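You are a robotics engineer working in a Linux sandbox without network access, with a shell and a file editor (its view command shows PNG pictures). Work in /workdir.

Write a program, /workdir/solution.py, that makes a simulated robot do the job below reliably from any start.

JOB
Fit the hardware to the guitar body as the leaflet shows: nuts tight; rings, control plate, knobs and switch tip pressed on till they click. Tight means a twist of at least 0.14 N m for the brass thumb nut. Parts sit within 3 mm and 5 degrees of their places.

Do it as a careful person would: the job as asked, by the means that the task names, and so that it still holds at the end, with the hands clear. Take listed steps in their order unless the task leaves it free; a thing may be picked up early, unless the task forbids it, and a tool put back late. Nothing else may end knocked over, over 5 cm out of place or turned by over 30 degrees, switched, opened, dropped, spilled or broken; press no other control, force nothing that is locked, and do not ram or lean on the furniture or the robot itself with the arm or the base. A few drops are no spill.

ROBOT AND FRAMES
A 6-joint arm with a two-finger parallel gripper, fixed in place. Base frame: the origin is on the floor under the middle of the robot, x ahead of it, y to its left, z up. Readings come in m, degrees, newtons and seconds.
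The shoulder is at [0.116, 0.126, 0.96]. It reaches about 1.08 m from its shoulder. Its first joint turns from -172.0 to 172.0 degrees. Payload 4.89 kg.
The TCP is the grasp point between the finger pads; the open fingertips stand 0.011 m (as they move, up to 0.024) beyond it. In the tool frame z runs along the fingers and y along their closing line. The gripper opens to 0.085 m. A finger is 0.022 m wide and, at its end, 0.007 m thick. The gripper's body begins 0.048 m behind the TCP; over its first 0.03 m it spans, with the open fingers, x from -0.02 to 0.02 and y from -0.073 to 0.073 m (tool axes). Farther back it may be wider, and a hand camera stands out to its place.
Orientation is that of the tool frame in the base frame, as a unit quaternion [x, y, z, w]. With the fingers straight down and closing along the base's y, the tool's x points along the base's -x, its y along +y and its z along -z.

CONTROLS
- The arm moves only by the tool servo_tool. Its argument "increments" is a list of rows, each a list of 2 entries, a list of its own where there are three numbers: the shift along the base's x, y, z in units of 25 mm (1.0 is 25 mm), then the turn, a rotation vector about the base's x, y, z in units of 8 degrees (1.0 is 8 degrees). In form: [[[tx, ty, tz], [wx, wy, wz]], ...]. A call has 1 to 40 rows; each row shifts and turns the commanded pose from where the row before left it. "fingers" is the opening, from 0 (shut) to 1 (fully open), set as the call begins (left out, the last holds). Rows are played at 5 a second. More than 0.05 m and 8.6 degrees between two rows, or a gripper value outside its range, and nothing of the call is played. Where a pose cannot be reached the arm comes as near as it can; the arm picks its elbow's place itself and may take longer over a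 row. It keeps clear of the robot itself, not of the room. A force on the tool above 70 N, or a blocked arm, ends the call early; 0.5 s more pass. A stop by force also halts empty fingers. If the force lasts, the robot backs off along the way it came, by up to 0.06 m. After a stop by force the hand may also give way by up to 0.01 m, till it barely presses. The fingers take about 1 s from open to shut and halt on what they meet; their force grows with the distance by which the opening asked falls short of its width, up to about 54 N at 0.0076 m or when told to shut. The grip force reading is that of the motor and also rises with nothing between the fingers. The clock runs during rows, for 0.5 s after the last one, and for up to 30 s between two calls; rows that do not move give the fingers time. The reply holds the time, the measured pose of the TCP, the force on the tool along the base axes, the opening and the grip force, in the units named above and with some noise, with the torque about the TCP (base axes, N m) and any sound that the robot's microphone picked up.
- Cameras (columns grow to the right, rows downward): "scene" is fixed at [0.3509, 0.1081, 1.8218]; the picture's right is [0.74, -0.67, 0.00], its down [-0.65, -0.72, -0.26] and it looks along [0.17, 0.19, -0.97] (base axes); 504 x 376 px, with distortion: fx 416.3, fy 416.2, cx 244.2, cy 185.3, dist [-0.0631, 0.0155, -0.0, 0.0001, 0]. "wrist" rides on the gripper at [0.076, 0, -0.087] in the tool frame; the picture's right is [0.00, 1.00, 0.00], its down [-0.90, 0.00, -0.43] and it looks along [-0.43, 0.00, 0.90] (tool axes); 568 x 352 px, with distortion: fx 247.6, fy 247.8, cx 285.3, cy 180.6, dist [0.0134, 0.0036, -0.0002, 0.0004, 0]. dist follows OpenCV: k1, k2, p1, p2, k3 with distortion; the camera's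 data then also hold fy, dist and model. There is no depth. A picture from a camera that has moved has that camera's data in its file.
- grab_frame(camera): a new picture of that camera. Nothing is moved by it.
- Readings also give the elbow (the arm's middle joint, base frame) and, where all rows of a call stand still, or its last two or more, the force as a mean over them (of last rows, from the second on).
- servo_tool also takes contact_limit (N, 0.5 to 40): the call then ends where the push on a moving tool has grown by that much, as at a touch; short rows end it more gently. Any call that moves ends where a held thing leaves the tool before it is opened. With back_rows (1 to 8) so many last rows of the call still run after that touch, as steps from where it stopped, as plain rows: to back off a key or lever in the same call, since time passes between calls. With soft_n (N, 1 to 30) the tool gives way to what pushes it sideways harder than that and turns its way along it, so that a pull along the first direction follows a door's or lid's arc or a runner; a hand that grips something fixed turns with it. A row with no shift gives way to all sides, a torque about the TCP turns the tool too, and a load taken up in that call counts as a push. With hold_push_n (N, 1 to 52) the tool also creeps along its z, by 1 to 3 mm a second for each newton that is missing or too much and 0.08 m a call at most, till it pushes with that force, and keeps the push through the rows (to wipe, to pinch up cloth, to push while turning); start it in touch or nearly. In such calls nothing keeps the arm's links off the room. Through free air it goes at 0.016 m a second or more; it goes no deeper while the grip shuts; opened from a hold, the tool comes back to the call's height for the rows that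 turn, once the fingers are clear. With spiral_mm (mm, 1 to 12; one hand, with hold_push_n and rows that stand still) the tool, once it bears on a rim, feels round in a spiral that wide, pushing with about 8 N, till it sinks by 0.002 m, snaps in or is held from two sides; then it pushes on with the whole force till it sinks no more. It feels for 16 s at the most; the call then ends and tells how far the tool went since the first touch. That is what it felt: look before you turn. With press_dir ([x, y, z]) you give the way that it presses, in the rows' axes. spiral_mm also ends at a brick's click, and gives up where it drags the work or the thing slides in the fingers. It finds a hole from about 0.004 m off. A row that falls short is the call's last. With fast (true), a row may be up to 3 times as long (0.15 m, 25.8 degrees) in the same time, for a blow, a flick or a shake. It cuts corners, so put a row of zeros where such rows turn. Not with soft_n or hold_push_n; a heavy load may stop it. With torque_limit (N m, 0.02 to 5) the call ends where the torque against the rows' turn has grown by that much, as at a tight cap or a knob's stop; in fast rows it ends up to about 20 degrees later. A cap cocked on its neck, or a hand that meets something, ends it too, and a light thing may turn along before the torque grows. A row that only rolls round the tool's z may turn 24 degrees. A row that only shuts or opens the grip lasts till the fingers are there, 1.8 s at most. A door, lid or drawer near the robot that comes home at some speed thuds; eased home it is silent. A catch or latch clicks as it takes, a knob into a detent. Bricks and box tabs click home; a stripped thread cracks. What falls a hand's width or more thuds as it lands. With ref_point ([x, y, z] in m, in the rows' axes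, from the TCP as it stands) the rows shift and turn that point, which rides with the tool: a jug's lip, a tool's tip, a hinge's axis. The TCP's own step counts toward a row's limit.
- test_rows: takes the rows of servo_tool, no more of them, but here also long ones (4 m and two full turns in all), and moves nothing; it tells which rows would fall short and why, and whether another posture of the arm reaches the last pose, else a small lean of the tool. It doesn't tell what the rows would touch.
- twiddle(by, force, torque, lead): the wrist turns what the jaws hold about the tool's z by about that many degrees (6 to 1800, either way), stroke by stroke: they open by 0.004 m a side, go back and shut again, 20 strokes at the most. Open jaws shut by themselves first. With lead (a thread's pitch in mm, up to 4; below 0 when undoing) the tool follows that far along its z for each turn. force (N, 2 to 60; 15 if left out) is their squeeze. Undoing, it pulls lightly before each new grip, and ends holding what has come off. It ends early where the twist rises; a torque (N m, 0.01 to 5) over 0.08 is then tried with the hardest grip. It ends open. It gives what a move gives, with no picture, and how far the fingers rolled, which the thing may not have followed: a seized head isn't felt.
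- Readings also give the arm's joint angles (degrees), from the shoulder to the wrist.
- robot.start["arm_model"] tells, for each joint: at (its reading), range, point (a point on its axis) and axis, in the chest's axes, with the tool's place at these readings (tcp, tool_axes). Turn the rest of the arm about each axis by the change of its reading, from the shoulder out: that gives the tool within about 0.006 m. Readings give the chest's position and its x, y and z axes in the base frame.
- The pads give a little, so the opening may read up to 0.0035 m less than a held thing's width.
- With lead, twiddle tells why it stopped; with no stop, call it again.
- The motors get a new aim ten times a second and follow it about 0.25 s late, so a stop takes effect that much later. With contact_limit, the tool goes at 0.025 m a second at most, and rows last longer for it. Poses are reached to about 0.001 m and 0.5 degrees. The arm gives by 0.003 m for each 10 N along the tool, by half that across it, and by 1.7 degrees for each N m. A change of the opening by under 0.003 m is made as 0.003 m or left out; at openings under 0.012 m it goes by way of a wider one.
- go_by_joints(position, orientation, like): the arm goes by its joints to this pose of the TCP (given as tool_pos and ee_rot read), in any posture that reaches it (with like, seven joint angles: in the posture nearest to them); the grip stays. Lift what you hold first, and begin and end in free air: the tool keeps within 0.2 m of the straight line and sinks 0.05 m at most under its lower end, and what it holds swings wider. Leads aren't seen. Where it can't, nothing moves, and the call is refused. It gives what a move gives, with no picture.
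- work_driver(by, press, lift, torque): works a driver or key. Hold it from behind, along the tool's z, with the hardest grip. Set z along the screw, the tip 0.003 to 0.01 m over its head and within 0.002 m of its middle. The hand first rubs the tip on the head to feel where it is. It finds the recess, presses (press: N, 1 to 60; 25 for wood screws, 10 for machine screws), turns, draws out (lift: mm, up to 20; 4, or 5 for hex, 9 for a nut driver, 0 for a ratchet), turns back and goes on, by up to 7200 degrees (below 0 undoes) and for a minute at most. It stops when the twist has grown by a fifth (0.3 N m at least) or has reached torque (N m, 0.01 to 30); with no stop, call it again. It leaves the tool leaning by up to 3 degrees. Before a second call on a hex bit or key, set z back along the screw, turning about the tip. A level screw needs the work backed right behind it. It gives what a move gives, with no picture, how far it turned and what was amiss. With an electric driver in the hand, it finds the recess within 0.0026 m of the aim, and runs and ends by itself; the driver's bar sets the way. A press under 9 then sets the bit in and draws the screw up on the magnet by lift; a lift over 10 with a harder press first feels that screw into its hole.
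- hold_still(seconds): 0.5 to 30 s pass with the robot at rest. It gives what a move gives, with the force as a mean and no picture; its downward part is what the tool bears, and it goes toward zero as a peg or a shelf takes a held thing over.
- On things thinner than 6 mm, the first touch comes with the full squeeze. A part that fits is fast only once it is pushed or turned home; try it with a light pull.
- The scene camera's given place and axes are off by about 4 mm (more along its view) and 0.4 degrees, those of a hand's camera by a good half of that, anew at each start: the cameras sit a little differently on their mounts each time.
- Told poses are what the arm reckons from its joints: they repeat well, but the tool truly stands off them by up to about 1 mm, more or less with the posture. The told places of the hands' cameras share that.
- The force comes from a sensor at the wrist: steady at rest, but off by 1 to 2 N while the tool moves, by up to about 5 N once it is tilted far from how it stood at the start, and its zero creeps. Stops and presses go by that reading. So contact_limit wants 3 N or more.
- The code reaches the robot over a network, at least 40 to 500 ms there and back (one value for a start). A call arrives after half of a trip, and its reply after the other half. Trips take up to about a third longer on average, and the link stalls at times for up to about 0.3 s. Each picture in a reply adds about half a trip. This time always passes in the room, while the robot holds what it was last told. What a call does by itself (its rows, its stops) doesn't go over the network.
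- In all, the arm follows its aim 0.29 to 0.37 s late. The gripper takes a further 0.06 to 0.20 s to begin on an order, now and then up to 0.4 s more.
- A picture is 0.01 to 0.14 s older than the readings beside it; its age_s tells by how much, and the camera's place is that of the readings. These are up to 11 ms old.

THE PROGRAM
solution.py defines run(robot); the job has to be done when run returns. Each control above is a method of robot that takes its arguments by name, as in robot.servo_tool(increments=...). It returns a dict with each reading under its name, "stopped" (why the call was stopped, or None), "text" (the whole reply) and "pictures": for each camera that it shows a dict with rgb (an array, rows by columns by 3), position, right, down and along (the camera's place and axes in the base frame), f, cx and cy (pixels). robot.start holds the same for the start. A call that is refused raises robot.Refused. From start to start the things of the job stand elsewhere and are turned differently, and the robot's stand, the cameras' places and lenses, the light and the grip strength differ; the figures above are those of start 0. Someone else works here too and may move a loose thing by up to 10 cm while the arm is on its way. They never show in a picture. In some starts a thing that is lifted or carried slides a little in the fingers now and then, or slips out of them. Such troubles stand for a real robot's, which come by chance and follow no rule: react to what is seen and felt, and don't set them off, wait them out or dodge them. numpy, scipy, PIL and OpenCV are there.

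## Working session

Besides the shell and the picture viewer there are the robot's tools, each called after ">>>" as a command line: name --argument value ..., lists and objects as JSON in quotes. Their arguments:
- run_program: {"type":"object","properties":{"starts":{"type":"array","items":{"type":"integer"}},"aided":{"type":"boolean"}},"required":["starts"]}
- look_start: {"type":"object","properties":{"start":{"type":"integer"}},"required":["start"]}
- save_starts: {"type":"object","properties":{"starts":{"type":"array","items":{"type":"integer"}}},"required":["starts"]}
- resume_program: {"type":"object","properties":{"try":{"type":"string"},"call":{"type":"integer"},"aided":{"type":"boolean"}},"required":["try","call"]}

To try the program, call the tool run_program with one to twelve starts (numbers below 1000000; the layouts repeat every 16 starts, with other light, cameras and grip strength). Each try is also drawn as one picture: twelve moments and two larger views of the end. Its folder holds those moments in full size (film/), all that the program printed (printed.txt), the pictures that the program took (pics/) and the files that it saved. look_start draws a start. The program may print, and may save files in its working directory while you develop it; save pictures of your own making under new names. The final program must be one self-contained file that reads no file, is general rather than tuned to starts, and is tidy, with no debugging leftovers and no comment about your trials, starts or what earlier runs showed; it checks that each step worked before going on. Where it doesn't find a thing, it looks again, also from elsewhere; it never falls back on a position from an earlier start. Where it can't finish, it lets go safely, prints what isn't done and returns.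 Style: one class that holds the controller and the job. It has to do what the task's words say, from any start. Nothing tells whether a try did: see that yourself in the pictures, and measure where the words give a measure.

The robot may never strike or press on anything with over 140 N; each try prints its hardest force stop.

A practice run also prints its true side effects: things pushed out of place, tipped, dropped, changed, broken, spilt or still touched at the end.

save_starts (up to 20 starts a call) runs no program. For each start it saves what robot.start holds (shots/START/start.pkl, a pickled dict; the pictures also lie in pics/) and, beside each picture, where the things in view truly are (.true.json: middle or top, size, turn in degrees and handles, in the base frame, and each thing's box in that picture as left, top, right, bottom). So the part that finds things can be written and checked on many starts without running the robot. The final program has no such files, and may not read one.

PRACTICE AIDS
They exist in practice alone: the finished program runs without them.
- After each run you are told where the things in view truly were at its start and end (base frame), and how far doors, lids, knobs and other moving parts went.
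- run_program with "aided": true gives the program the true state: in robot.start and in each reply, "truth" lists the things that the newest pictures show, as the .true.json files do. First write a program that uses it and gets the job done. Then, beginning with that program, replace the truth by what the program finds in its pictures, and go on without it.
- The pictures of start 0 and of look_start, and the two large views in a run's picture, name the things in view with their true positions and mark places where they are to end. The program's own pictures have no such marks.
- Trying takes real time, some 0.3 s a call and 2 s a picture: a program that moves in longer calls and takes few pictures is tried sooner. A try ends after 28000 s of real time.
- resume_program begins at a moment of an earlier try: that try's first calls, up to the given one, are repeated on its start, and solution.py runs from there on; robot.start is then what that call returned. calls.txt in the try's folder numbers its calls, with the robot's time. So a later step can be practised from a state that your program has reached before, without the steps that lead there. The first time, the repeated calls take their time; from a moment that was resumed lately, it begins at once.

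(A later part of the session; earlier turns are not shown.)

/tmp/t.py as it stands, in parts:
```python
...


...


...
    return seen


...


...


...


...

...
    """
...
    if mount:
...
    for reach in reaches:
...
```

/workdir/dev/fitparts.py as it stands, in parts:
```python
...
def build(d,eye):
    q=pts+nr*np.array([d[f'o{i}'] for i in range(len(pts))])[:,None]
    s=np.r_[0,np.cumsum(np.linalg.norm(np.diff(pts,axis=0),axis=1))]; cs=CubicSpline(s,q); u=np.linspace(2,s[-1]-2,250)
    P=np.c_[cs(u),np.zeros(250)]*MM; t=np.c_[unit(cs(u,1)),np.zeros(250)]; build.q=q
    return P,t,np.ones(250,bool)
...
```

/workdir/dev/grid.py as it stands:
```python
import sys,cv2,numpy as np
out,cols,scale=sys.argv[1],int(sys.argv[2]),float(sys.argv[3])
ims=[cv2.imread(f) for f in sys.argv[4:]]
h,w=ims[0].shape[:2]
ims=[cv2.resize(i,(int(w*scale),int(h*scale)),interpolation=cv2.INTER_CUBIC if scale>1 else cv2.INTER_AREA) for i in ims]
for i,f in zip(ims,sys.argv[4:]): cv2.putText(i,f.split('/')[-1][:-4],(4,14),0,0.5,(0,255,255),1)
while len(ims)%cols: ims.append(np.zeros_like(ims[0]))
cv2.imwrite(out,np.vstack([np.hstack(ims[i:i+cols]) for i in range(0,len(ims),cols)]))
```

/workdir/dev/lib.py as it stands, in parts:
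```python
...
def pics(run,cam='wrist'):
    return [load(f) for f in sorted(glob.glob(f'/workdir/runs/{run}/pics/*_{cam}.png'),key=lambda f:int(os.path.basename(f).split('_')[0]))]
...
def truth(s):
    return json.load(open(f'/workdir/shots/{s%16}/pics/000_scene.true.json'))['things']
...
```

View /workdir/dev/a.png

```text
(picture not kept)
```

```bash
cd /workdir; mkdir -p src
cat > src/a_geom.py <<'E'
"""Fit the hardware to a guitar body in the order of the leaflet.

Everything is found by fitting simple solid models to the pictures of the hand camera. Poses
are 4 x 4 matrices in metres; the models are written in millimetres, each standing on z = 0.
"""
from itertools import product
from types import SimpleNamespace as Record

import cv2
import numpy as np
from scipy.interpolate import CubicSpline
from scipy.ndimage import map_coordinates, maximum_filter
from scipy.spatial.transform import Rotation

MM = 1e-3
X, Y, Z = np.eye(3)


# ---------------------------------------------------------------- geometry

def pose(axes=np.eye(3), origin=(0, 0, 0)):
    T = np.eye(4)
    T[:3, :3], T[:3, 3] = axes, origin
    return T


def shift(x=0.0, y=0.0, z=0.0):
    return pose(origin=(x, y, z))


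def turn(axis, degrees, about=np.zeros(3)):
    R = cv2.Rodrigues(np.asarray(axis, float) * np.radians(degrees))[0]
    return pose(R, about - R @ about)


def nudge(step):
    return pose(cv2.Rodrigues(np.asarray(step[3:6], float))[0], step[:3])


def inverse(T):
    return pose(T[:3, :3].T, -T[:3, :3].T @ T[:3, 3])


def apply(T, points):
    return points @ T[:3, :3].T + T[:3, 3]


def length(v):
    return np.linalg.norm(v, axis=-1)


def unit(v):
    return v / np.maximum(length(v), 1e-12)[..., None]


def angle(a, b):
    return np.degrees(np.arccos(np.clip(unit(a) @ unit(b), -1, 1)))


def align(a, b, about=np.zeros(3)):
    """The least turn that takes direction a to direction b."""
    axis = np.cross(a, b)
    if length(axis) < 1e-9:
        axis = np.cross(a, X if abs(a[0]) < 0.9 else Y)
    return turn(unit(axis), angle(a, b), about)


def rotation_between(A, B):
    return Rotation.from_matrix(B[:3, :3] @ A[:3, :3].T).as_rotvec(degrees=True)


def heading(degrees):
    return np.array([np.cos(np.radians(degrees)), np.sin(np.radians(degrees)), 0.0])


def yaw_of(T):
    return np.degrees(np.arctan2(T[1, 0], T[0, 0]))


# ---------------------------------------------------------------- solid models

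def block(x, y, half_x, half_y, low, high, paint=None, edges=1.0, filled=True):
    """A box. `edges` is the trust in its edges; one that is not filled is only a drawing."""
    return Record(round=False, middle=np.array([x, y, (low + high) / 2]) * MM, paint=paint,
                  half=np.array([half_x, half_y, (high - low) / 2]) * MM, edges=edges, filled=filled)


def disc(x, y, radius, low, high, paint=None, edges=1.0, filled=True):
    solid = block(x, y, radius, radius, low, high, paint, edges, filled)
    solid.round = True
    return solid


def spaced(half, step):
    count = max(1, round(2 * half / step))
    return (np.arange(count) + 0.5) / count * 2 * half - half


def circle(radius, step):
    count = max(8, round(2 * np.pi * radius / step))
    return heading_array(np.arange(count) * 360 / count)


def heading_array(degrees):
    return np.array([heading(d) for d in degrees])


def edge_samples(solid, step):
    """Points on the edges of a solid as rows of (point, tangent, trust)."""
    half, rows = solid.half, []
    levels = {-half[2], half[2]}
    if solid.round:
        rows = [(d * half[0] + z * Z, np.cross(Z, d)) for z in levels for d in circle(half[0], step * 0.6)]
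    else:
        for along, first, second in ((0, 1, 2), (1, 0, 2), (2, 0, 1)):
            if half[along] > 0.7 * MM:
                for a, b, c in product(spaced(half[along] - 0.6 * MM, step), {-half[first], half[first]},
                                       {-half[second], half[second]}):
                    point = np.zeros(3)
                    point[[along, first, second]] = a, b, c
                    rows.append((point, np.eye(3)[along]))
    return [[*(solid.middle + p), *t, solid.edges] for p, t in rows]


def face_samples(solid, step, inset):
    """Points on the faces of a solid as rows of (point, normal)."""
    half, rows = solid.half, []
    inner = np.maximum(half - inset, 1e-5)
    for normal, first, second in ((2, 0, 1),) if solid.round else ((2, 0, 1), (0, 1, 2), (1, 0, 2)):
        for sign, a, b in product((-1, 1), spaced(inner[first], step), spaced(inner[second], step)):
            if not solid.round or np.hypot(a, b) <= inner[0]:
                point = np.zeros(3)
                point[[normal, first, second]] = sign * half[normal], a, b
                rows.append((point, sign * np.eye(3)[normal]))
    if solid.round:
        rows += [(d * half[0] + z * Z, d) for d in circle(half[0], step) for z in spaced(inner[2], step)]
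    return np.array([[*(solid.middle + p), *n] for p, n in rows])


def bulk(solids):
    """Solids packed into arrays, for distances and lines of sight."""
    return Record(middle=np.array([s.middle for s in solids]), half=np.array([s.half for s in solids]),
                  round=np.array([s.round for s in solids]), outline=None)


def distance(body, points):
    """Signed distance from points to a bulk, in its own frame."""
    away = np.abs(points[:, None] - body.middle)
    over = away - body.half
    if body.round.any():
        over[:, body.round, 0] = np.hypot(away[:, body.round, 0], away[:, body.round, 1]) - body.half[body.round, 0]
        over[:, body.round, 1] = -1.0
    gap = (length(np.maximum(over, 0)) + np.minimum(over.max(2), 0)).min(1)
    if body.outline is not None:
        over = np.stack([body.outline(points), points[:, 2]], 1)
        gap = np.minimum(gap, length(np.maximum(over, 0)) + np.minimum(over.max(1), 0))
    return gap


def hidden(body, eye, points, grow):
    """Which points the bulk, grown by a margin, hides from the eye."""
    half = body.half + grow
    ray = (points - eye)[:, None] + 1e-12
    start = eye - body.middle
    first, second = (-half - start) / ray, (half - start) / ray
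    enter, leave = np.minimum(first, second), np.maximum(first, second)
    if body.round.any():
        flat, start = ray[..., :2], start[body.round, :2]
        a, b = (flat ** 2).sum(2), (flat * start).sum(2)
        square = b * b - a * ((start ** 2).sum(1) - half[body.round, 0] ** 2)
        root = np.sqrt(np.maximum(square, 0))
        enter[:, body.round, 0] = np.where(square > 0, (-b - root) / a, np.inf)
        leave[:, body.round, 0] = (-b + root) / a
    enter, leave = np.maximum(enter.max(2), 0), np.minimum(leave.min(2), 1)
    covered = ((enter < leave) & (half > 0).all(1)).any(1)
    if body.outline is not None:
        below = points[:, 2] < -MM
        crossing = eye + ray[:, 0] * (-eye[2] / ray[:, 0, 2])[:, None]
        covered |= below & (body.outline(crossing) < grow)
    return covered


def model(solids, step=2.5 * MM):
    """What the eye and the hand need to know of a thing that is made of these solids."""
    filled = [s for s in solids if s.filled]
    shape = bulk(filled)
    edges = np.array([row for s in solids if s.edges for row in edge_samples(s, step)])
    shape.edges = edges[distance(shape, edges[:, :3]) > -0.2 * MM]
    shape.posts = [s for s in filled if s.round and s.edges and s.half[2] > 3 * MM]
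    faces, shape.paints = [], []
    for solid in (s for s in solids if s.paint):
        rows = face_samples(solid, step * 1.3, 1.2 * MM)
        others = [s for s in solids if s is not solid and (s.filled or s.paint and solid.filled)]
        if others:
            keep = distance(bulk(others), rows[:, :3] + rows[:, 3:] * 0.1 * MM) > (MM if solid.filled else 0)
            rows = rows[keep]
        faces += list(rows)
        shape.paints += [solid.paint] * len(rows)
    shape.faces, shape.paints = np.array(faces), np.array(shape.paints)
    shape.skin = np.vstack([skin(s, 2 * step) for s in filled])
    shape.low, shape.high = shape.skin.min(0), shape.skin.max(0)
    shape.centre = (shape.low + shape.high) / 2
    shape.radius = length(shape.high - shape.centre)
    return shape


def skin(solid, step):
    """Points all over a solid, its corners included."""
    if solid.round:
        levels = np.linspace(-1, 1, int(2 * solid.half[2] / step) + 2) * solid.half[2]
        points = [d * solid.half[0] + z * Z for d in circle(solid.half[0], step * 0.6) for z in levels]
        return solid.middle + np.array(points + [-solid.half[2] * Z, solid.half[2] * Z])
    grid = np.array(list(product(*(np.linspace(-1, 1, int(2 * h / step) + 2) for h in solid.half))))
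    return solid.middle + grid[np.abs(grid).max(1) > 0.999] * solid.half


def hole(x, y, radius, z):
    return disc(x, y, radius, z, z, "hole", filled=False)


def pickup_model(wood):
    return model([block(0, 0, 18, 35, 0, 24, wood, 0.7), block(0, 0, 17, 34, 24, 25.5, wood, 0)]
                 + [block(x, 0, 1.5, 28, 25.8, 25.8, "steel", filled=False) for x in (-8, 8)])


def guitar_model():
    """The body; its top is z = 0, x runs to the neck and the controls lie on the side of -y."""
    rim = np.array([
        (161.8, -28.2), (157.7, -50.0), (152.4, -69.5), (141.4, -87.9), (120.6, -96.5), (90.5, -99.4),
        (70.5, -96.8), (50.5, -93.1), (30.8, -97.8), (11.0, -109.9), (-18.8, -124.8), (-49.3, -132.0),
        (-79.5, -135.8), (-109.7, -131.6), (-140.2, -119.1), (-164.3, -95.9), (-175.2, -64.7),
        (-177.6, -30.0), (-173.8, 5.0), (-166.6, 39.8), (-156.5, 71.5), (-139.4, 99.9), (-109.4, 121.8),
        (-74.5, 132.6), (-39.0, 126.7), (-8.9, 114.4), (21.4, 101.5), (50.5, 90.0), (80.5, 95.1),
        (110.5, 103.0), (140.5, 106.9), (163.1, 99.6), (177.8, 75.5), (173.4, 49.8), (168.1, 27.2)]) * MM
    run = np.r_[0, np.cumsum(length(np.diff(rim, axis=0)))]
    curve, along = CubicSpline(run, rim), np.linspace(0, run[-1], 160)
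    cavities = [block(x, y, a, b, 0, 0, filled=False) for x, y, a, b in
                ((-10, 0, 18.6, 35.7), (63.8, 0, 18.5, 35.7), (-66.1, -96, 46.7, 10.8), (134, 0, 27, 28.1))]
    posts = [solid for side in (-1, 1) for solid in (
        disc(-62, 37 * side, 7.85, 0, 4), disc(-62, 37 * side, 2.25, 4, 18, edges=0),
        disc(-110, 41 * side, 6.9, 0, 2), disc(-110, 41 * side, 3, 2, 25, edges=0))]
    shape = model(cavities + posts, 3.5 * MM)
    edges = shape.edges
    on_post = distance(shape, edges[:, :3]) < MM
    edges = edges[(edges[:, 0] < 160 * MM) & ~(on_post & (edges[:, 2] < MM))]
    flat = np.zeros((len(along), 1))
    shape.rim = np.hstack([curve(along), flat])
    shape.edges = np.vstack([edges, np.hstack([shape.rim, unit(curve(along, 1)), flat, flat + 0.6])])
    shape.cavities, shape.centre, shape.radius = bulk(cavities), np.zeros(3), 0.2

    inside = np.zeros((600, 600), np.uint8)
    cv2.fillPoly(inside, [np.round(shape.rim[:, :2] / MM + 300).astype(np.int32)], 1)
    field = (cv2.distanceTransform(1 - inside, cv2.DIST_L2, 5) - cv2.distanceTransform(inside, cv2.DIST_L2, 5)) * MM
    shape.outline = lambda points: map_coordinates(field, points[:, 1::-1].T / MM + 300, order=1, mode="nearest")
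    return shape


def finger_reach(opening):
    """How far the fingertips stand beyond the TCP; they swing forward as they shut."""
    return np.sqrt(0.0575 ** 2 - (opening / 2 - 0.0057) ** 2) - 0.033


def hand_solids(opening):
    """The pads first, then the rest of the fingers and the gripper's body, in the tool frame."""
    gap, tip = opening / 2 / MM, finger_reach(opening) / MM
    layers = ((11, 0, 7.2, 37.5, 0), (8, 0, 13, 38, 17), (13.5, 2, 22, 52, 36))
    fingers = [block(0, side * (gap + (inner + outer) / 2), half, (outer - inner) / 2, tip - back, tip - front)
               for half, inner, outer, back, front in layers for side in (-1, 1)]
    links = [block(0, side * (gap + 16), 19.5, 16, tip - 75, tip - 46) for side in (-1, 1)]
    return fingers + links + [block(0, 0, 20, max(gap + 32, 64), -100, -50), disc(0, 0, 40, -150, -72)]


GUITAR = guitar_model()
GUITAR_HEIGHT = 40 * MM
MAT_HEIGHT = 9 * MM
SHAPES = {
    "mat": model([block(0, 0, 80, 130, 0, 9, "mat")], 9 * MM),
    "walnut pickup": pickup_model("walnut"),
    "maple pickup": pickup_model("maple"),
    "ring": model([block(x, 0, 2.5, 44, 0, 8.8, "cream", 0) for x in (-21.5, 21.5)]
                  + [block(0, y, 19, 4, 0, 8.8, "cream", 0) for y in (-40, 40)]
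                  + [block(0, 0, 24, 44, 0, 8.8, filled=False), block(0, 0, 19, 36, 0, 8.8, filled=False)]),
    "tailpiece": model([block(0, 0, 8.9, 51.9, 0, 12, "black")]
                       + [hole(0, y, 3.55, z) for y in (-41, 41) for z in (0, 12)]),
    "bridge": model([block(0, 0, 7, 43.8, 0, 11, "steel")]
                    + [block(0, (k - 2.5) * 10.4, 2.8, 3.8, 11, 14, "brass", 0.4) for k in range(6)]
                    + [hole(0, y, 2.95, z) for y in (-37, 37) for z in (0, 11)]),
    "nut": model([disc(0, 0, 9.8, 0, 13, "brass"), hole(0, 0, 3.1, 0), hole(0, 0, 3.1, 13)], 2 * MM),
    "control plate": model([block(0, 0, 54, 14.8, 11, 13, "steel"), block(0, 0, 46, 10, 0, 11, edges=0),
                            disc(36, 0, 5.7, 13, 14.2, "black"), disc(36, 0, 2, 14.2, 30, "black", 0.5)]
                           + [solid for x in (-36, 0) for solid in (
                               disc(x, 0, 5.5, 13, 15, edges=0), disc(x, 0, 3, 15, 28, edges=0.3))]),
    "knob": model([disc(0, 0, 9.5, 0, 16, "walnut"), disc(0, 0, 9, 16, 16, "maple", 0, False),
                   hole(0, 0, 3.4, 0)], 2 * MM),
    "switch tip": model([disc(0, 0, 6, 0, 16.5, "cream"), disc(0, 0, 4.5, 16.5, 19, "cream", 0.5),
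                         hole(0, 0, 2.4, 0)], 1.5 * MM),
}
E
cat > src/b_vision.py <<'E'


# ---------------------------------------------------------------- pictures

def make_view(picture):
    """A picture with its camera; `told` is the camera's pose as the robot gives it."""
    axes = Rotation.from_matrix(np.stack([picture[k] for k in ("right", "down", "along")], 1)).as_matrix()
    told = pose(axes, picture["position"])
    return Record(told=told, pose=told, image=cv2.GaussianBlur(np.float32(picture["rgb"]), (0, 0), 0.6),
                  focal=np.array([picture["f"], picture.get("fy", picture["f"])]),
                  middle=np.array([picture["cx"], picture["cy"]]),
                  lens=np.asarray(picture.get("dist", np.zeros(5)), float), hand=[])


def to_pixels(view, points):
    """Pixels of points that are given in the camera's frame."""
    flat = points[..., :2] / np.maximum(points[..., 2:], MM)
    x, y = flat[..., 0], flat[..., 1]
    k1, k2, p1, p2, k3 = view.lens
    r = np.minimum(x * x + y * y, 3.0)
    k = 1 + r * (k1 + r * (k2 + r * k3))
    bent = np.stack([x * k + 2 * p1 * x * y + p2 * (r + 2 * x * x),
                     y * k + p1 * (r + 2 * y * y) + 2 * p2 * x * y], -1)
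    return bent * view.focal + view.middle


def project(view, points):
    return to_pixels(view, apply(inverse(view.pose), points))


def sample(image, pixels, how=cv2.INTER_LINEAR):
    grid = np.float32(pixels).reshape(len(pixels), -1, 2)
    values = cv2.remap(image, grid[..., 0], grid[..., 1], how, borderMode=cv2.BORDER_REPLICATE)
    return values.reshape(pixels.shape[:-1] + image.shape[2:])


def in_sight(view, shape, T, points, others):
    """Which points of a shape at T the view shows; `others` are the (shape, pose) that may be in the way."""
    eye, world = view.pose[:3, 3], apply(T, points)
    pixels = project(view, world)
    seen = ((pixels > 3) & (pixels < np.array(view.image.shape[1::-1]) - 4)).all(1)
    seen &= ~hidden(shape, apply(inverse(T), eye), points, -0.1 * MM)
    for (other, place), grow in [(o, 0.6 * MM) for o in view.hand] + [(o, -0.1 * MM) for o in others]:
        if seen.any():
            back = inverse(place)
            seen[seen] = ~hidden(other, apply(back, eye), apply(back, world[seen]), grow)
    return seen


def outline_in(view, shape, T, others):
    """The edge points of a shape that a view shows: world points, pixels, normals and trust."""
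    eye, rows = apply(inverse(T), view.pose[:3, 3]), [shape.edges]
    for post in shape.posts:
        to_eye = (eye - post.middle) * [1, 1, 0]
        lean = min(post.half[0] / max(length(to_eye), 1e-6), 1.0)
        for side, z in product((-1, 1), spaced(post.half[2] - MM, 1.5 * MM)):
            out = unit(to_eye) * lean + side * np.cross(Z, unit(to_eye)) * np.sqrt(1 - lean ** 2)
            rows.append([[*(post.middle + out * post.half[0] + z * Z), *Z, post.edges]])
    rows = np.vstack(rows)
    rows = rows[in_sight(view, shape, T, rows[:, :3], others)]
    points = apply(T, rows[:, :3])
    pixels = project(view, points)
    run = project(view, points + rows[:, 3:6] @ T[:3, :3].T * 1e-4) - pixels
    scale = view.focal[0] * 1e-4 / length(points - view.pose[:3, 3])
    tangents = unit(run)
    normals = tangents[:, ::-1] * [1, -1]
    apart = pixels[None] - pixels[:, None]
    across, along = np.abs((apart * normals[:, None]).sum(2)), np.abs((apart * tangents[:, None]).sum(2))
    crowded = ((across > 0.7) & (across < 2.2) & (along < 2.5) & (np.abs(tangents @ tangents.T) > 0.97)).any(1)
    return points, pixels, normals, rows[:, 6] * np.minimum(length(run) / scale, 1) * np.where(crowded, 0.4, 1)


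def find_edges(view, pixels, normals, reach):
    """Along each normal, how far off the likeliest edge is and how clear it is, from 0 to 1."""
    steps = np.arange(-reach - 1.5, reach + 1.6, 0.5)
    tangents = normals[:, ::-1] * [-1, 1]
    grid = (pixels[:, None, None] + steps[:, None, None] * normals[:, None, None]
            + np.array([-1, 0, 1])[:, None] * tangents[:, None, None])
    patch = sample(view.image, grid, cv2.INTER_CUBIC)
    profile = patch.mean(2)
    slope = length(profile[:, 2:] - profile[:, :-2])
    skew = length(patch[:, 1:-1, 2] - patch[:, 1:-1, 0]) / 2
    contrast = np.maximum(slope - skew, 0) / (length(profile[:, 1:-1]) + 40)
    peaks = (slope[:, 1:-1] >= slope[:, 2:]) & (slope[:, 1:-1] > slope[:, :-2])
    clear = (contrast / (contrast + 0.03))[:, 1:-1] * peaks
    best, row = np.argmax(clear * np.exp(-0.5 * (steps[2:-2] / reach) ** 2), 1), np.arange(len(pixels))
    before, at, after = (slope[row, best + k] for k in range(3))
    fine = np.clip(0.5 * (before - after) / np.minimum(before - 2 * at + after, -1e-6), -0.5, 0.5)
    return steps[2:-2][best] + 0.5 * fine, clear[row, best]


def pixel_slopes(view, points, normals, about, axes):
    """How pixels move along their normals as points shift along and turn about these axes."""
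    moves = [np.broadcast_to(a, points.shape) for a in axes.T] + [np.cross(a, points - about) for a in axes.T]
    moved = project(view, points + np.array(moves) * 1e-5) - project(view, points)
    return (moved * normals).sum(2).T / 1e-5


def fit(shape, start, views, freedom, reaches, others=(), axes=np.eye(3), mount=None):
    """Move a shape from `start` till its edges lie on those of the views.

    `freedom` is how far (mm, degrees) it may be off along and about `axes`. With `mount`, the
    place of the camera on the hand is fitted too, and kept in that record.
    """
    spread = np.r_[np.array(freedom[:3]) * MM, np.radians(freedom[3:])]
    if mount:
        spread = np.r_[spread, [5 * MM] * 3, np.radians([0.6] * 3)]
    state, T = np.zeros(len(spread)), start
    frame = pose(axes, apply(start, shape.centre))
    for reach in reaches:
        slopes, offsets, trusts = [], [], []
        for view in views:
            points, pixels, normals, trust = outline_in(view, shape, T, others)
            if len(points) < 4:
                continue
            offset, clear = find_edges(view, pixels, normals, reach)
            slope = pixel_slopes(view, points, normals, apply(T, shape.centre), axes)
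            if mount:
                slope = np.hstack([slope, -pixel_slopes(view, points, normals, view.pose[:3, 3], view.pose[:3, :3])])
            slopes.append(slope * spread)
            offsets.append(offset)
            trusts.append(trust * clear ** 2)
        if not slopes:
            break
        slope, offset, trust = np.vstack(slopes), np.concatenate(offsets), np.concatenate(trusts)
        step = np.zeros(len(spread))
        for _ in range(5):
            weight = trust / (1 + ((offset - slope @ step) / (0.35 * reach)) ** 2) / (0.7 * reach) ** 2
            step = np.linalg.solve(slope.T @ (slope * weight[:, None]) + np.eye(len(spread)),
                                   slope.T @ (weight * offset) - state)
        state += step
        T = frame @ nudge(state * spread) @ inverse(frame) @ start
        if mount:
            mount.pose = mount.pose @ nudge((step * spread)[6:])
            for view in views:
                view.pose = view.told @ mount.pose
    return T


def edge_score(shape, T, view, others=(), slack=0.8):
    """How well the view bears out the edges of a shape at T, from 0 to 1, and on how much evidence."""
    _, pixels, normals, trust = outline_in(view, shape, T, others)
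    if trust.sum() < 3:
        return 0.0, 0.0
    offset, clear = find_edges(view, pixels, normals, 1.5)
    return np.average(clear * np.exp(-0.5 * (offset / slack) ** 2), weights=trust), trust.sum()
E
cat > dev/build.sh <<'E'
cd /workdir; cat src/a_geom.py src/b_vision.py src/c_arm.py $(ls src/d_*.py 2>/dev/null) "$@" > solution.py
E
cat src/a_geom.py src/b_vision.py > /tmp/t.py; cat >> /tmp/t.py <<'E'
import sys,time; sys.path.insert(0,'/workdir/dev')
from lib import pics,truth
for k,s in SHAPES.items(): print(k,len(s.edges),len(s.faces),len(s.skin))
for run,s in (('004_start5',5),('004_start6',6)):
  for sel in (range(12),(0,1,4,6,7),(0,2,5,6,7),(1,2,4,5,6,7),(0,2,5)):
    V=[make_view(pics(run)[1+i]) for i in sel]; b=truth(s)[0]
    for v in V: v.hand=[(bulk(hand_solids(.085)),v.told@inverse(pose(np.array([[0,1,0],[-.9012,0,-.4333],[-.4333,0,.9012]]).T,[.076,0,-.087])))]
    B=shift(*b['centre'][:2],.78)@turn(Z,b['yaw']); m=Record(pose=np.eye(4)); t=time.time()
    B=fit(GUITAR,B,V,(10,10,5,.3,.3,3),(8,6,4,3,2,1.5,1.2,1.2),mount=m)
    print(np.round(B[:3,3]*1000,2),np.round(yaw_of(B),2),np.round(m.pose[:3,3]*1000,2),np.round(rotation_between(np.eye(4),m.pose),2),np.round([edge_score(GUITAR,B,v)[0] for v in V],2)[:6],round(time.time()-t,2))
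E
python3 /tmp/t.py
```

```text
mat 192 642 320
walnut pickup 296 940 712
maple pickup 296 940 712
ring 412 480 456
tailpiece 268 506 320
bridge 368 388 344
nut 134 154 132
control plate 336 429 846
knob 118 171 152
switch tip 163 169 183
[580.06 487.91 780.01] -44.97 [-2.25 -0.92 -0.47] [-0.24 -0.12  0.01] [0.79 0.81 0.79 0.78 0.78 0.75] 1.1
[580.1  487.91 780.04] -44.77 [-2.39 -0.91 -0.51] [-0.22 -0.05 -0.16] [0.78 0.82 0.78 0.77 0.72] 0.5
[580.11 488.11 780.05] -44.81 [-2.25 -0.73 -0.56] [-0.22 -0.05 -0.12] [0.78 0.8  0.77 0.78 0.72] 0.48
[580.09 488.03 780.06] -44.79 [-2.27 -0.77 -0.53] [-0.22 -0.05 -0.15] [0.79 0.8  0.79 0.76 0.78 0.72] 0.55
[580.   488.02 779.75] -44.95 [-2.17 -0.9  -0.27] [-0.23 -0.11 -0.  ] [0.79 0.8  0.78] 0.27
[698.85 406.17 779.25] -41.33 [ 0.85 -1.05 -2.97] [-0.28  0.22 -0.12] [0.73 0.73 0.74 0.72 0.71 0.72] 1.08
[698.82 406.16 779.21] -41.43 [ 1.24 -0.99 -2.88] [-0.26  0.13 -0.04] [0.73 0.74 0.72 0.72 0.69] 0.49
[698.81 406.14 779.24] -41.42 [ 1.02 -1.15 -2.99] [-0.31  0.16 -0.04] [0.73 0.74 0.72 0.72 0.7 ] 0.46
[698.86 406.12 779.2 ] -41.44 [ 1.24 -1.17 -2.87] [-0.31  0.12 -0.04] [0.75 0.74 0.72 0.72 0.72 0.69] 0.54
[698.76 406.1  778.71] -41.48 [ 1.19 -1.49 -2.36] [-0.34  0.1  -0.01] [0.73 0.74 0.72] 0.27
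```

```bash
cd /workdir; cat > src/c_arm.py <<'E'


# ---------------------------------------------------------------- the controller and the job

class GuitarJob:
    """Drives the arm and does the job. A step that fails raises RuntimeError."""

    STILL = [[0.0] * 3, [0.0] * 3]
    FULL_OPENING = 85 * MM

    def __init__(self, robot):
        self.robot = robot
        self.sounds = ""
        self.read(robot.start)
        arm = robot.start["arm_model"]
        points, side = np.array(arm["point"]), np.array(arm["axis"][1])
        flat = points - np.outer(points @ side, side)
        self.arm = Record(base=np.array(robot.start["chest position"]) + points[0],
                          offset=(points[6] - points[0]) @ side, upper=length(flat[3] - flat[1]),
                          fore=length(flat[4] - flat[3]), wrist=length(flat[5] - flat[4]),
                          hand=length(np.array(arm["tcp"]) - points[6]) + 0.1, roll=arm["range"][6][1] - 2)
        self.camera = inverse(self.tool) @ make_view(robot.start["pictures"]["wrist"]).told
        self.mount = Record(pose=np.eye(4))
        self.table = 0.74
        self.guitar = None
        self.fixtures = []
        self.parts = []
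        self.held = None
        self.skins = {}

    # ---- readings and motion

    def read(self, reply):
        self.tool = pose(Rotation.from_quat(reply["ee_rot"]).as_matrix(), reply["tool_pos"])
        self.opening = reply["grip_width"]
        self.force = np.array(reply.get("mean force", reply["force"]))
        self.reply = reply
        return reply

    def posture(self, T):
        """The arm at a tool pose: its stretch, the roll of its last joint and where its wrist lies."""
        arm, z = self.arm, T[:3, 2]
        knuckle = T[:3, 3] - arm.hand * z
        out = knuckle - arm.base
        swing = np.arctan2(out[1], out[0]) - np.arcsin(min(1.0, arm.offset / np.hypot(out[0], out[1])))
        ahead = np.array([np.cos(swing), np.sin(swing), 0.0])
        side = np.array([-ahead[1], ahead[0], 0.0])
        link = unit(np.cross(z, side))
        wrist = knuckle - arm.wrist * link
        stretch = np.hypot((wrist - arm.base) @ ahead, wrist[2] - arm.base[2])
        roll = np.degrees(np.arctan2(np.cross(T[:3, 0], link) @ z, -link @ T[:3, 0]))
        spare = arm.upper + arm.fore - 6 * MM - stretch
        return Record(spare=spare, roll=roll, ahead=ahead, link=link,
                      ok=spare > 0 and stretch > 0.25 and abs(roll) < arm.roll and abs(z @ side) < 0.94,
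                      joints=np.array([knuckle + 0.06 * z, knuckle, wrist, wrist - arm.offset * side]))

    def waypoints(self, goal, step):
        """Poses on a straight way to the goal, with the wrist rolling evenly within its range."""
        start, rolls = self.tool, (self.posture(self.tool).roll, self.posture(goal).roll)
        lean = angle(start[:3, 2], goal[:3, 2])
        axis = unit(np.cross(start[:3, 2], goal[:3, 2])) if lean > 1e-3 else X
        turning = max(length(rotation_between(start, goal)), np.hypot(lean, rolls[1] - rolls[0]))
        count = int(max(length(goal[:3, 3] - start[:3, 3]) / step, turning / 7.0)) + 1
        while True:
            poses = [start]
            for share in np.arange(1, count) / count:
                T = pose(turn(axis, lean * share)[:3, :3] @ start[:3, :3],
                         start[:3, 3] + share * (goal[:3, 3] - start[:3, 3]))
                posture = self.posture(T)
                T[:3, 3] += posture.ahead * min(posture.spare + 2 * MM, 0)
                slip = rolls[0] + share * (rolls[1] - rolls[0]) - self.posture(T).roll
                poses.append(T @ turn(Z, slip))
            poses.append(goal)
            if all(length(rotation_between(a, b)) < 8 and length(b[:3, 3] - a[:3, 3]) < 0.048
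                   for a, b in zip(poses, poses[1:])):
                return poses
            count += 1 + count // 8

    def play(self, rows, **options):
        """Play rows, in several calls if need be; tells whether they all ran."""
        for first in range(0, len(rows), 40):
            reply = self.read(self.robot.servo_tool(increments=rows[first:first + 40], **options))
            if reply["stopped"]:
                return False
        return True

    def rows_to(self, *goals, step=0.04):
        rows, here = [], self.tool
        for goal in goals:
            poses = self.waypoints(goal, step)
            rows += [[((b[:3, 3] - a[:3, 3]) / 0.025).tolist(), (rotation_between(a, b) / 8).tolist()]
                     for a, b in zip(poses, poses[1:])]
            self.tool = goal
        self.tool = here
        return rows

    def go(self, *goals, step=0.04, opening=None):
        """Move through free air and come to rest at the last goal."""
        options = {} if opening is None else {"fingers": min(opening / self.FULL_OPENING, 1.0)}
        ran = self.play(self.rows_to(*goals, step=step) + [self.STILL], **options)
        if not ran:
            raise RuntimeError(f"the arm was stopped: {self.reply['stopped']}")
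        if length(goals[-1][:3, 3] - self.tool[:3, 3]) > 6 * MM or length(rotation_between(self.tool, goals[-1])) > 3:
            raise RuntimeError("the arm fell short of its goal")

    def raised(self, T, height):
        """The pose lifted till the fingertips are at this height, drawn in where the arm is too short."""
        T = shift(z=max(0.0, height + 0.025 - T[2, 3])) @ T
        posture = self.posture(T)
        return shift(*posture.ahead * min(posture.spare, 0)) @ T

    def travel(self, goal, opening=None):
        """Go up, across over everything on the table, and down to the goal."""
        height = self.table + (0.11 if self.held else 0.085)
        self.go(self.raised(self.tool, height), self.raised(goal, height), goal, opening=opening)

    # ---- room for the hand

    def things(self, but=None):
        """The (shape, pose) of everything that is known to lie on the table."""
        known = [(p.shape, p.pose) for p in self.parts if p.pose is not None and p is not but and p is not self.held]
        return known + self.fixtures + ([(GUITAR, self.guitar)] if self.guitar is not None else [])

    def gaps(self, points, things):
        """How far each point is from the table and these things."""
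        gap = points[:, 2] - self.table
        for shape, T in things:
            local = apply(inverse(T), points)
            near = length(local - shape.centre) - shape.radius < np.minimum(gap, 0.08)
            if near.any():
                gap[near] = np.minimum(gap[near], distance(shape, local[near]))
        return gap

    def room(self, T, opening, things):
        """The least room that the hand, its camera and the wrist have to spare at a tool pose."""
        key = round(opening / MM)
        if key not in self.skins:
            skins = [skin(solid, (4 if k < 2 else 12) * MM) for k, solid in enumerate(hand_solids(key * MM))]
            margins = [np.full(len(s), (0.4, 1.0, 3.0)[min(k // 2, 2)] * MM) for k, s in enumerate(skins)]
            housing = apply(self.camera, -12 * MM * Z)
            self.skins[key] = np.vstack(skins + [housing]), np.concatenate(margins + [[0.034]])
        points, margins = self.skins[key]
        points = np.vstack([apply(T, points), self.posture(T).joints])
        return (self.gaps(points, things) - np.r_[margins, 0.05, 0.06, 0.07, 0.065]).min()

    # ---- looking

    def look(self):
        view = make_view(self.robot.grab_frame(camera="wrist")["pictures"]["wrist"])
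        view.pose = view.told @ self.mount.pose
        view.hand = [(bulk(hand_solids(self.opening)), self.tool)]
        return view

    def aim(self, point, span, ray, but=None):
        """Put the camera about `span` from a point, looking at it as nearly along `ray` as the arm allows."""
        ray, things = unit(ray), self.things(but)
        bearing, roll = np.degrees(np.arctan2(ray[1], ray[0])), self.posture(self.tool).roll
        options = []
        for swing, slant, pitch, back in product(range(-165, 181, 15), (8, 18, 30, 42, 52),
                                                 (-15, 0, 12, 24, 34), (0, 0.03, 0.07)):
            ahead = heading(bearing + swing)
            sight = ahead * np.sin(np.radians(slant)) - Z * np.cos(np.radians(slant))
            if 5 <= slant - pitch <= 33:
                cost = angle(sight, ray) + 0.25 * abs(pitch) + 0.1 * abs(slant - pitch - 18) + 250 * back
                options.append((cost + 0.02 * abs(swing), ahead, sight, pitch, span + back))
        for _, ahead, sight, pitch, far in sorted(options, key=lambda option: option[0]):
            left = np.cross(Z, ahead)
            T = turn(left, -pitch) @ pose(np.stack([-ahead, left, -Z], 1))
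            eye = point - sight * far
            T[:3, 3] = eye - T[:3, :3] @ self.camera[:3, 3]
            if (self.posture(T).ok and self.room(T, self.FULL_OPENING, self.things()) > 8 * MM and not any(
                    hidden(shape, apply(inverse(P), eye), apply(inverse(P), point[None]), 0)[0]
                    for shape, P in things)):
                self.travel(T, self.FULL_OPENING)
                return self.look()
        raise RuntimeError("no place to look from")

    def on_guitar(self, x, y, z=0.0):
        return apply(self.guitar, np.array([x, y, z]))

    def slanted(self, bearing, slant):
        """A line of sight that is `slant` degrees off the vertical, towards a bearing on the guitar."""
        return heading(yaw_of(self.guitar) + bearing) * np.sin(np.radians(slant)) - Z * np.cos(np.radians(slant))

    def calibrate(self):
        """Find the guitar and the camera's true place on the hand together, from all round."""
        views = [self.aim(self.on_guitar(x, y), span, self.slanted(bearing, slant)) for x, y, span, bearing, slant in (
            (-0.02, -0.01, 0.27, 90, 8), (-0.07, -0.03, 0.18, -20, 18), (-0.06, -0.03, 0.19, 40, 42),
            (0.04, -0.01, 0.19, 140, 8), (-0.04, -0.03, 0.18, 200, 18))]
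        self.guitar = fit(GUITAR, self.guitar, views, (10, 10, 8, 0.3, 0.3, 3), (8, 6, 4, 3, 2, 1.5, 1.2, 1.2),
                          mount=self.mount)
        self.table = self.guitar[2, 3] - GUITAR_HEIGHT
        return views
E
cat > dev/x_collect.py <<'E'

def run(robot):
    job=GuitarJob(robot); T=robot.start['truth']
    b=[t for t in T if t['name']=='guitar body'][0]
    job.guitar=shift(*b['centre'][:2],.78)@turn(Z,b['yaw'])
    job.go(job.raised(job.tool,0.95))
    V=job.calibrate(); print('CAL',np.round(job.guitar[:3,3],4),np.round([edge_score(GUITAR,job.guitar,v)[0] for v in V],2))
    job.fixtures=[(model([block(0,0,250,160,-10,0,'mat')],0.05),job.guitar@shift(0,.18,-.04)@turn(X,50)@shift(0,.16,0))]
    for x in (0.32,-0.31):
        for y in (-0.13,0.0,0.13):
            job.aim(job.on_guitar(x,y,-0.03),0.25,job.slanted(90,8))
        for t in sorted([t for t in T if t['name'] not in ('guitar body',) and 'board' not in t['name'] and 'lead' not in t['name'] and 'plug' not in t['name'] and 'mat' not in t['name']],key=lambda t:-t['centre'][1]):
            P=np.array(t['centre'])
            if apply(inverse(job.guitar),P)[0]*x<0: continue
            for ray in (job.slanted(60,15),job.slanted(130,40)):
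                job.aim(P,0.165,ray)
            print('PART',t['name'],t['centre'])
E
bash dev/build.sh dev/x_collect.py
```

```text
(no output)
```

>>> run_program --starts '[8]' --aided true

```text
start 8: the program crashed; ended at 10 s after 5 calls; force stops 0; side effects: none; picture: runs/006_start8/film.png
truly, at the start (base frame, m): guitar body middle [0.721, 0.488, 0.773], turned -45.0 degrees; maple pickup middle [0.951, 0.336, 0.762], turned -45.0 degrees; walnut pickup middle [1.066, 0.264, 0.76], turned -171.0 degrees; bridge middle [0.359, 0.71, 0.747], turned 114.0 degrees; tailpiece middle [0.523, 0.7, 0.755], turned 40.0 degrees; pickup ring middle [0.859, 0.244, 0.753], turned -45.0 degrees; pickup ring middle [0.916, 0.188, 0.753], turned -45.0 degrees; brass thumb nut middle [0.529, 0.605, 0.746], turned -22.0 degrees; brass thumb nut middle [0.503, 0.84, 0.746], turned -84.0 degrees; control plate middle [0.47, 0.675, 0.764], turned -45.0 degrees; wooden knob middle [0.393, 0.586, 0.748], turned -131.0 degrees; wooden knob middle [0.536, 0.774, 0.757], turned -123.0 degrees; switch tip middle [0.376, 0.648, 0.755], turned -103.0 degrees
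truly, at the end (base frame, m): guitar body middle [0.721, 0.488, 0.773], turned -45.0 degrees; maple pickup middle [0.951, 0.336, 0.762], turned -45.0 degrees; walnut pickup middle [1.066, 0.264, 0.76], turned -171.0 degrees; bridge middle [0.359, 0.71, 0.747], turned 114.0 degrees; tailpiece middle [0.523, 0.7, 0.755], turned 40.0 degrees; pickup ring middle [0.859, 0.244, 0.753], turned -45.0 degrees; pickup ring middle [0.916, 0.188, 0.753], turned -45.0 degrees; brass thumb nut middle [0.529, 0.605, 0.746], turned -22.0 degrees; brass thumb nut middle [0.503, 0.84, 0.746], turned -84.0 degrees; control plate middle [0.47, 0.675, 0.764], turned -45.0 degrees; wooden knob middle [0.393, 0.586, 0.748], turned -131.0 degrees; wooden knob middle [0.536, 0.774, 0.757], turned -123.0 degrees; switch tip middle [0.376, 0.648, 0.755], turned -103.0 degrees; hardware board middle [0.488, 0.693, 0.744], turned -45.0 degrees; guitar leaflet middle [0.929, 0.7, 0.873], turned -47.0 degrees; pickup board middle [0.926, 0.255, 0.744], turned -45.0 degrees
Traceback (most recent call last):
  File "solution.py", line 643, in run
    V=job.calibrate(); print('CAL',np.round(job.guitar[:3,3],4),np.round([edge_score(GUITAR,job.guitar,v)[0] for v in V],2))
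  File "solution.py", line 630, in calibrate
    views = [self.aim(self.on_guitar(x, y), span, self.slanted(bearing, slant)) for x, y, span, bearing, slant in (
             ~~~~~~~~^^^^^^^^^^^^^^^^^^^^^^^^^^^^^^^^^^^^^^^^^^^^^^^^^^^^^^^^^^
  File "solution.py", line 619, in aim
    raise RuntimeError("no place to look from")
RuntimeError: no place to look from
```

```bash
cd /workdir; f=($(ls runs/006_start8/pics/*wrist.png)); python3 dev/grid.py dev/a.png 6 0.55 ${f[@]:1}
```

```text
(no output)
```

View /workdir/dev/a.png

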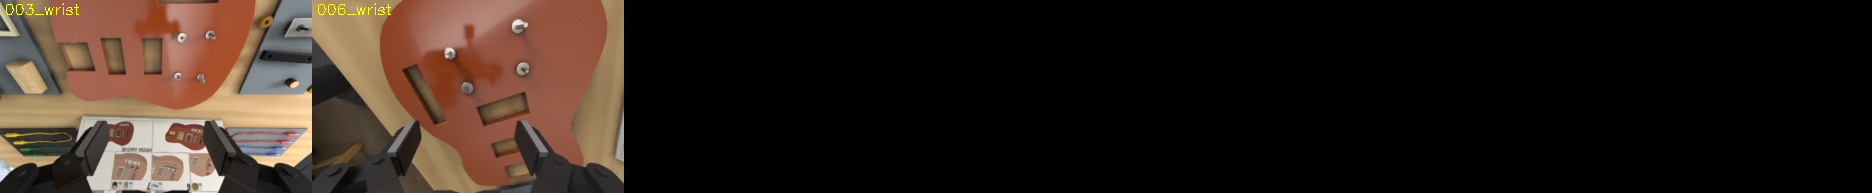

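```bash
cd /workdir; python3 - <<'E'
s=open('src/c_arm.py').read()
s=s.replace("apply(inverse(P), point[None]), 0)[0]","apply(inverse(P), point[None] + 5 * MM * Z), 0)[0]").replace("(-0.06, -0.03, 0.19, 40, 42)","(-0.04, -0.03, 0.19, 40, 42)").replace("(-0.07, -0.03, 0.18, -20, 18)","(-0.085, -0.03, 0.18, -20, 18)")
open('src/c_arm.py','w').write(s)
E
bash dev/build.sh dev/x_collect.py
```

```text
(no output)
```

>>> run_program --starts '[8]' --aided true

```text
start 8: the program crashed; ended at 37 s after 21 calls; force stops 0; side effects: none; picture: runs/007_start8/film.png
truly, at the start (base frame, m): guitar body middle [0.721, 0.488, 0.773], turned -45.0 degrees; maple pickup middle [0.951, 0.336, 0.762], turned -45.0 degrees; walnut pickup middle [1.066, 0.264, 0.76], turned -171.0 degrees; bridge middle [0.359, 0.71, 0.747], turned 114.0 degrees; tailpiece middle [0.523, 0.7, 0.755], turned 40.0 degrees; pickup ring middle [0.859, 0.244, 0.753], turned -45.0 degrees; pickup ring middle [0.916, 0.188, 0.753], turned -45.0 degrees; brass thumb nut middle [0.529, 0.605, 0.746], turned -22.0 degrees; brass thumb nut middle [0.503, 0.84, 0.746], turned -84.0 degrees; control plate middle [0.47, 0.675, 0.764], turned -45.0 degrees; wooden knob middle [0.393, 0.586, 0.748], turned -131.0 degrees; wooden knob middle [0.536, 0.774, 0.757], turned -123.0 degrees; switch tip middle [0.376, 0.648, 0.755], turned -103.0 degrees
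truly, at the end (base frame, m): guitar body middle [0.721, 0.488, 0.773], turned -45.0 degrees; maple pickup middle [0.951, 0.336, 0.762], turned -45.0 degrees; walnut pickup middle [1.066, 0.264, 0.76], turned -171.0 degrees; bridge middle [0.359, 0.71, 0.747], turned 114.0 degrees; tailpiece middle [0.523, 0.7, 0.755], turned 40.0 degrees; pickup ring middle [0.859, 0.244, 0.753], turned -45.0 degrees; pickup ring middle [0.916, 0.188, 0.753], turned -45.0 degrees; brass thumb nut middle [0.529, 0.605, 0.746], turned -22.0 degrees; brass thumb nut middle [0.503, 0.84, 0.746], turned -84.0 degrees; control plate middle [0.47, 0.675, 0.764], turned -45.0 degrees; wooden knob middle [0.393, 0.586, 0.748], turned -131.0 degrees; wooden knob middle [0.536, 0.774, 0.757], turned -123.0 degrees; switch tip middle [0.376, 0.648, 0.755], turned -103.0 degrees; pickup board middle [0.926, 0.255, 0.744], turned -45.0 degrees; yellow patch lead middle [1.167, 0.446, 0.748]; yellow plug middle [1.228, 0.358, 0.751], turned 45.0 degrees
CAL [0.7209 0.4913 0.7802] [0.73 0.74 0.7  0.73 0.76]
PART maple pickup [0.951, 0.336, 0.762]
Traceback (most recent call last):
  File "solution.py", line 652, in run
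    job.aim(P,0.165,ray)
    ~~~~~~~^^^^^^^^^^^^^
  File "solution.py", line 619, in aim
    raise RuntimeError("no place to look from")
RuntimeError: no place to look from
```

```bash
cd /workdir; f=($(ls runs/007_start8/pics/*wrist.png)); python3 dev/grid.py dev/a.png 6 0.55 ${f[@]:1}
```

```text
(no output)
```

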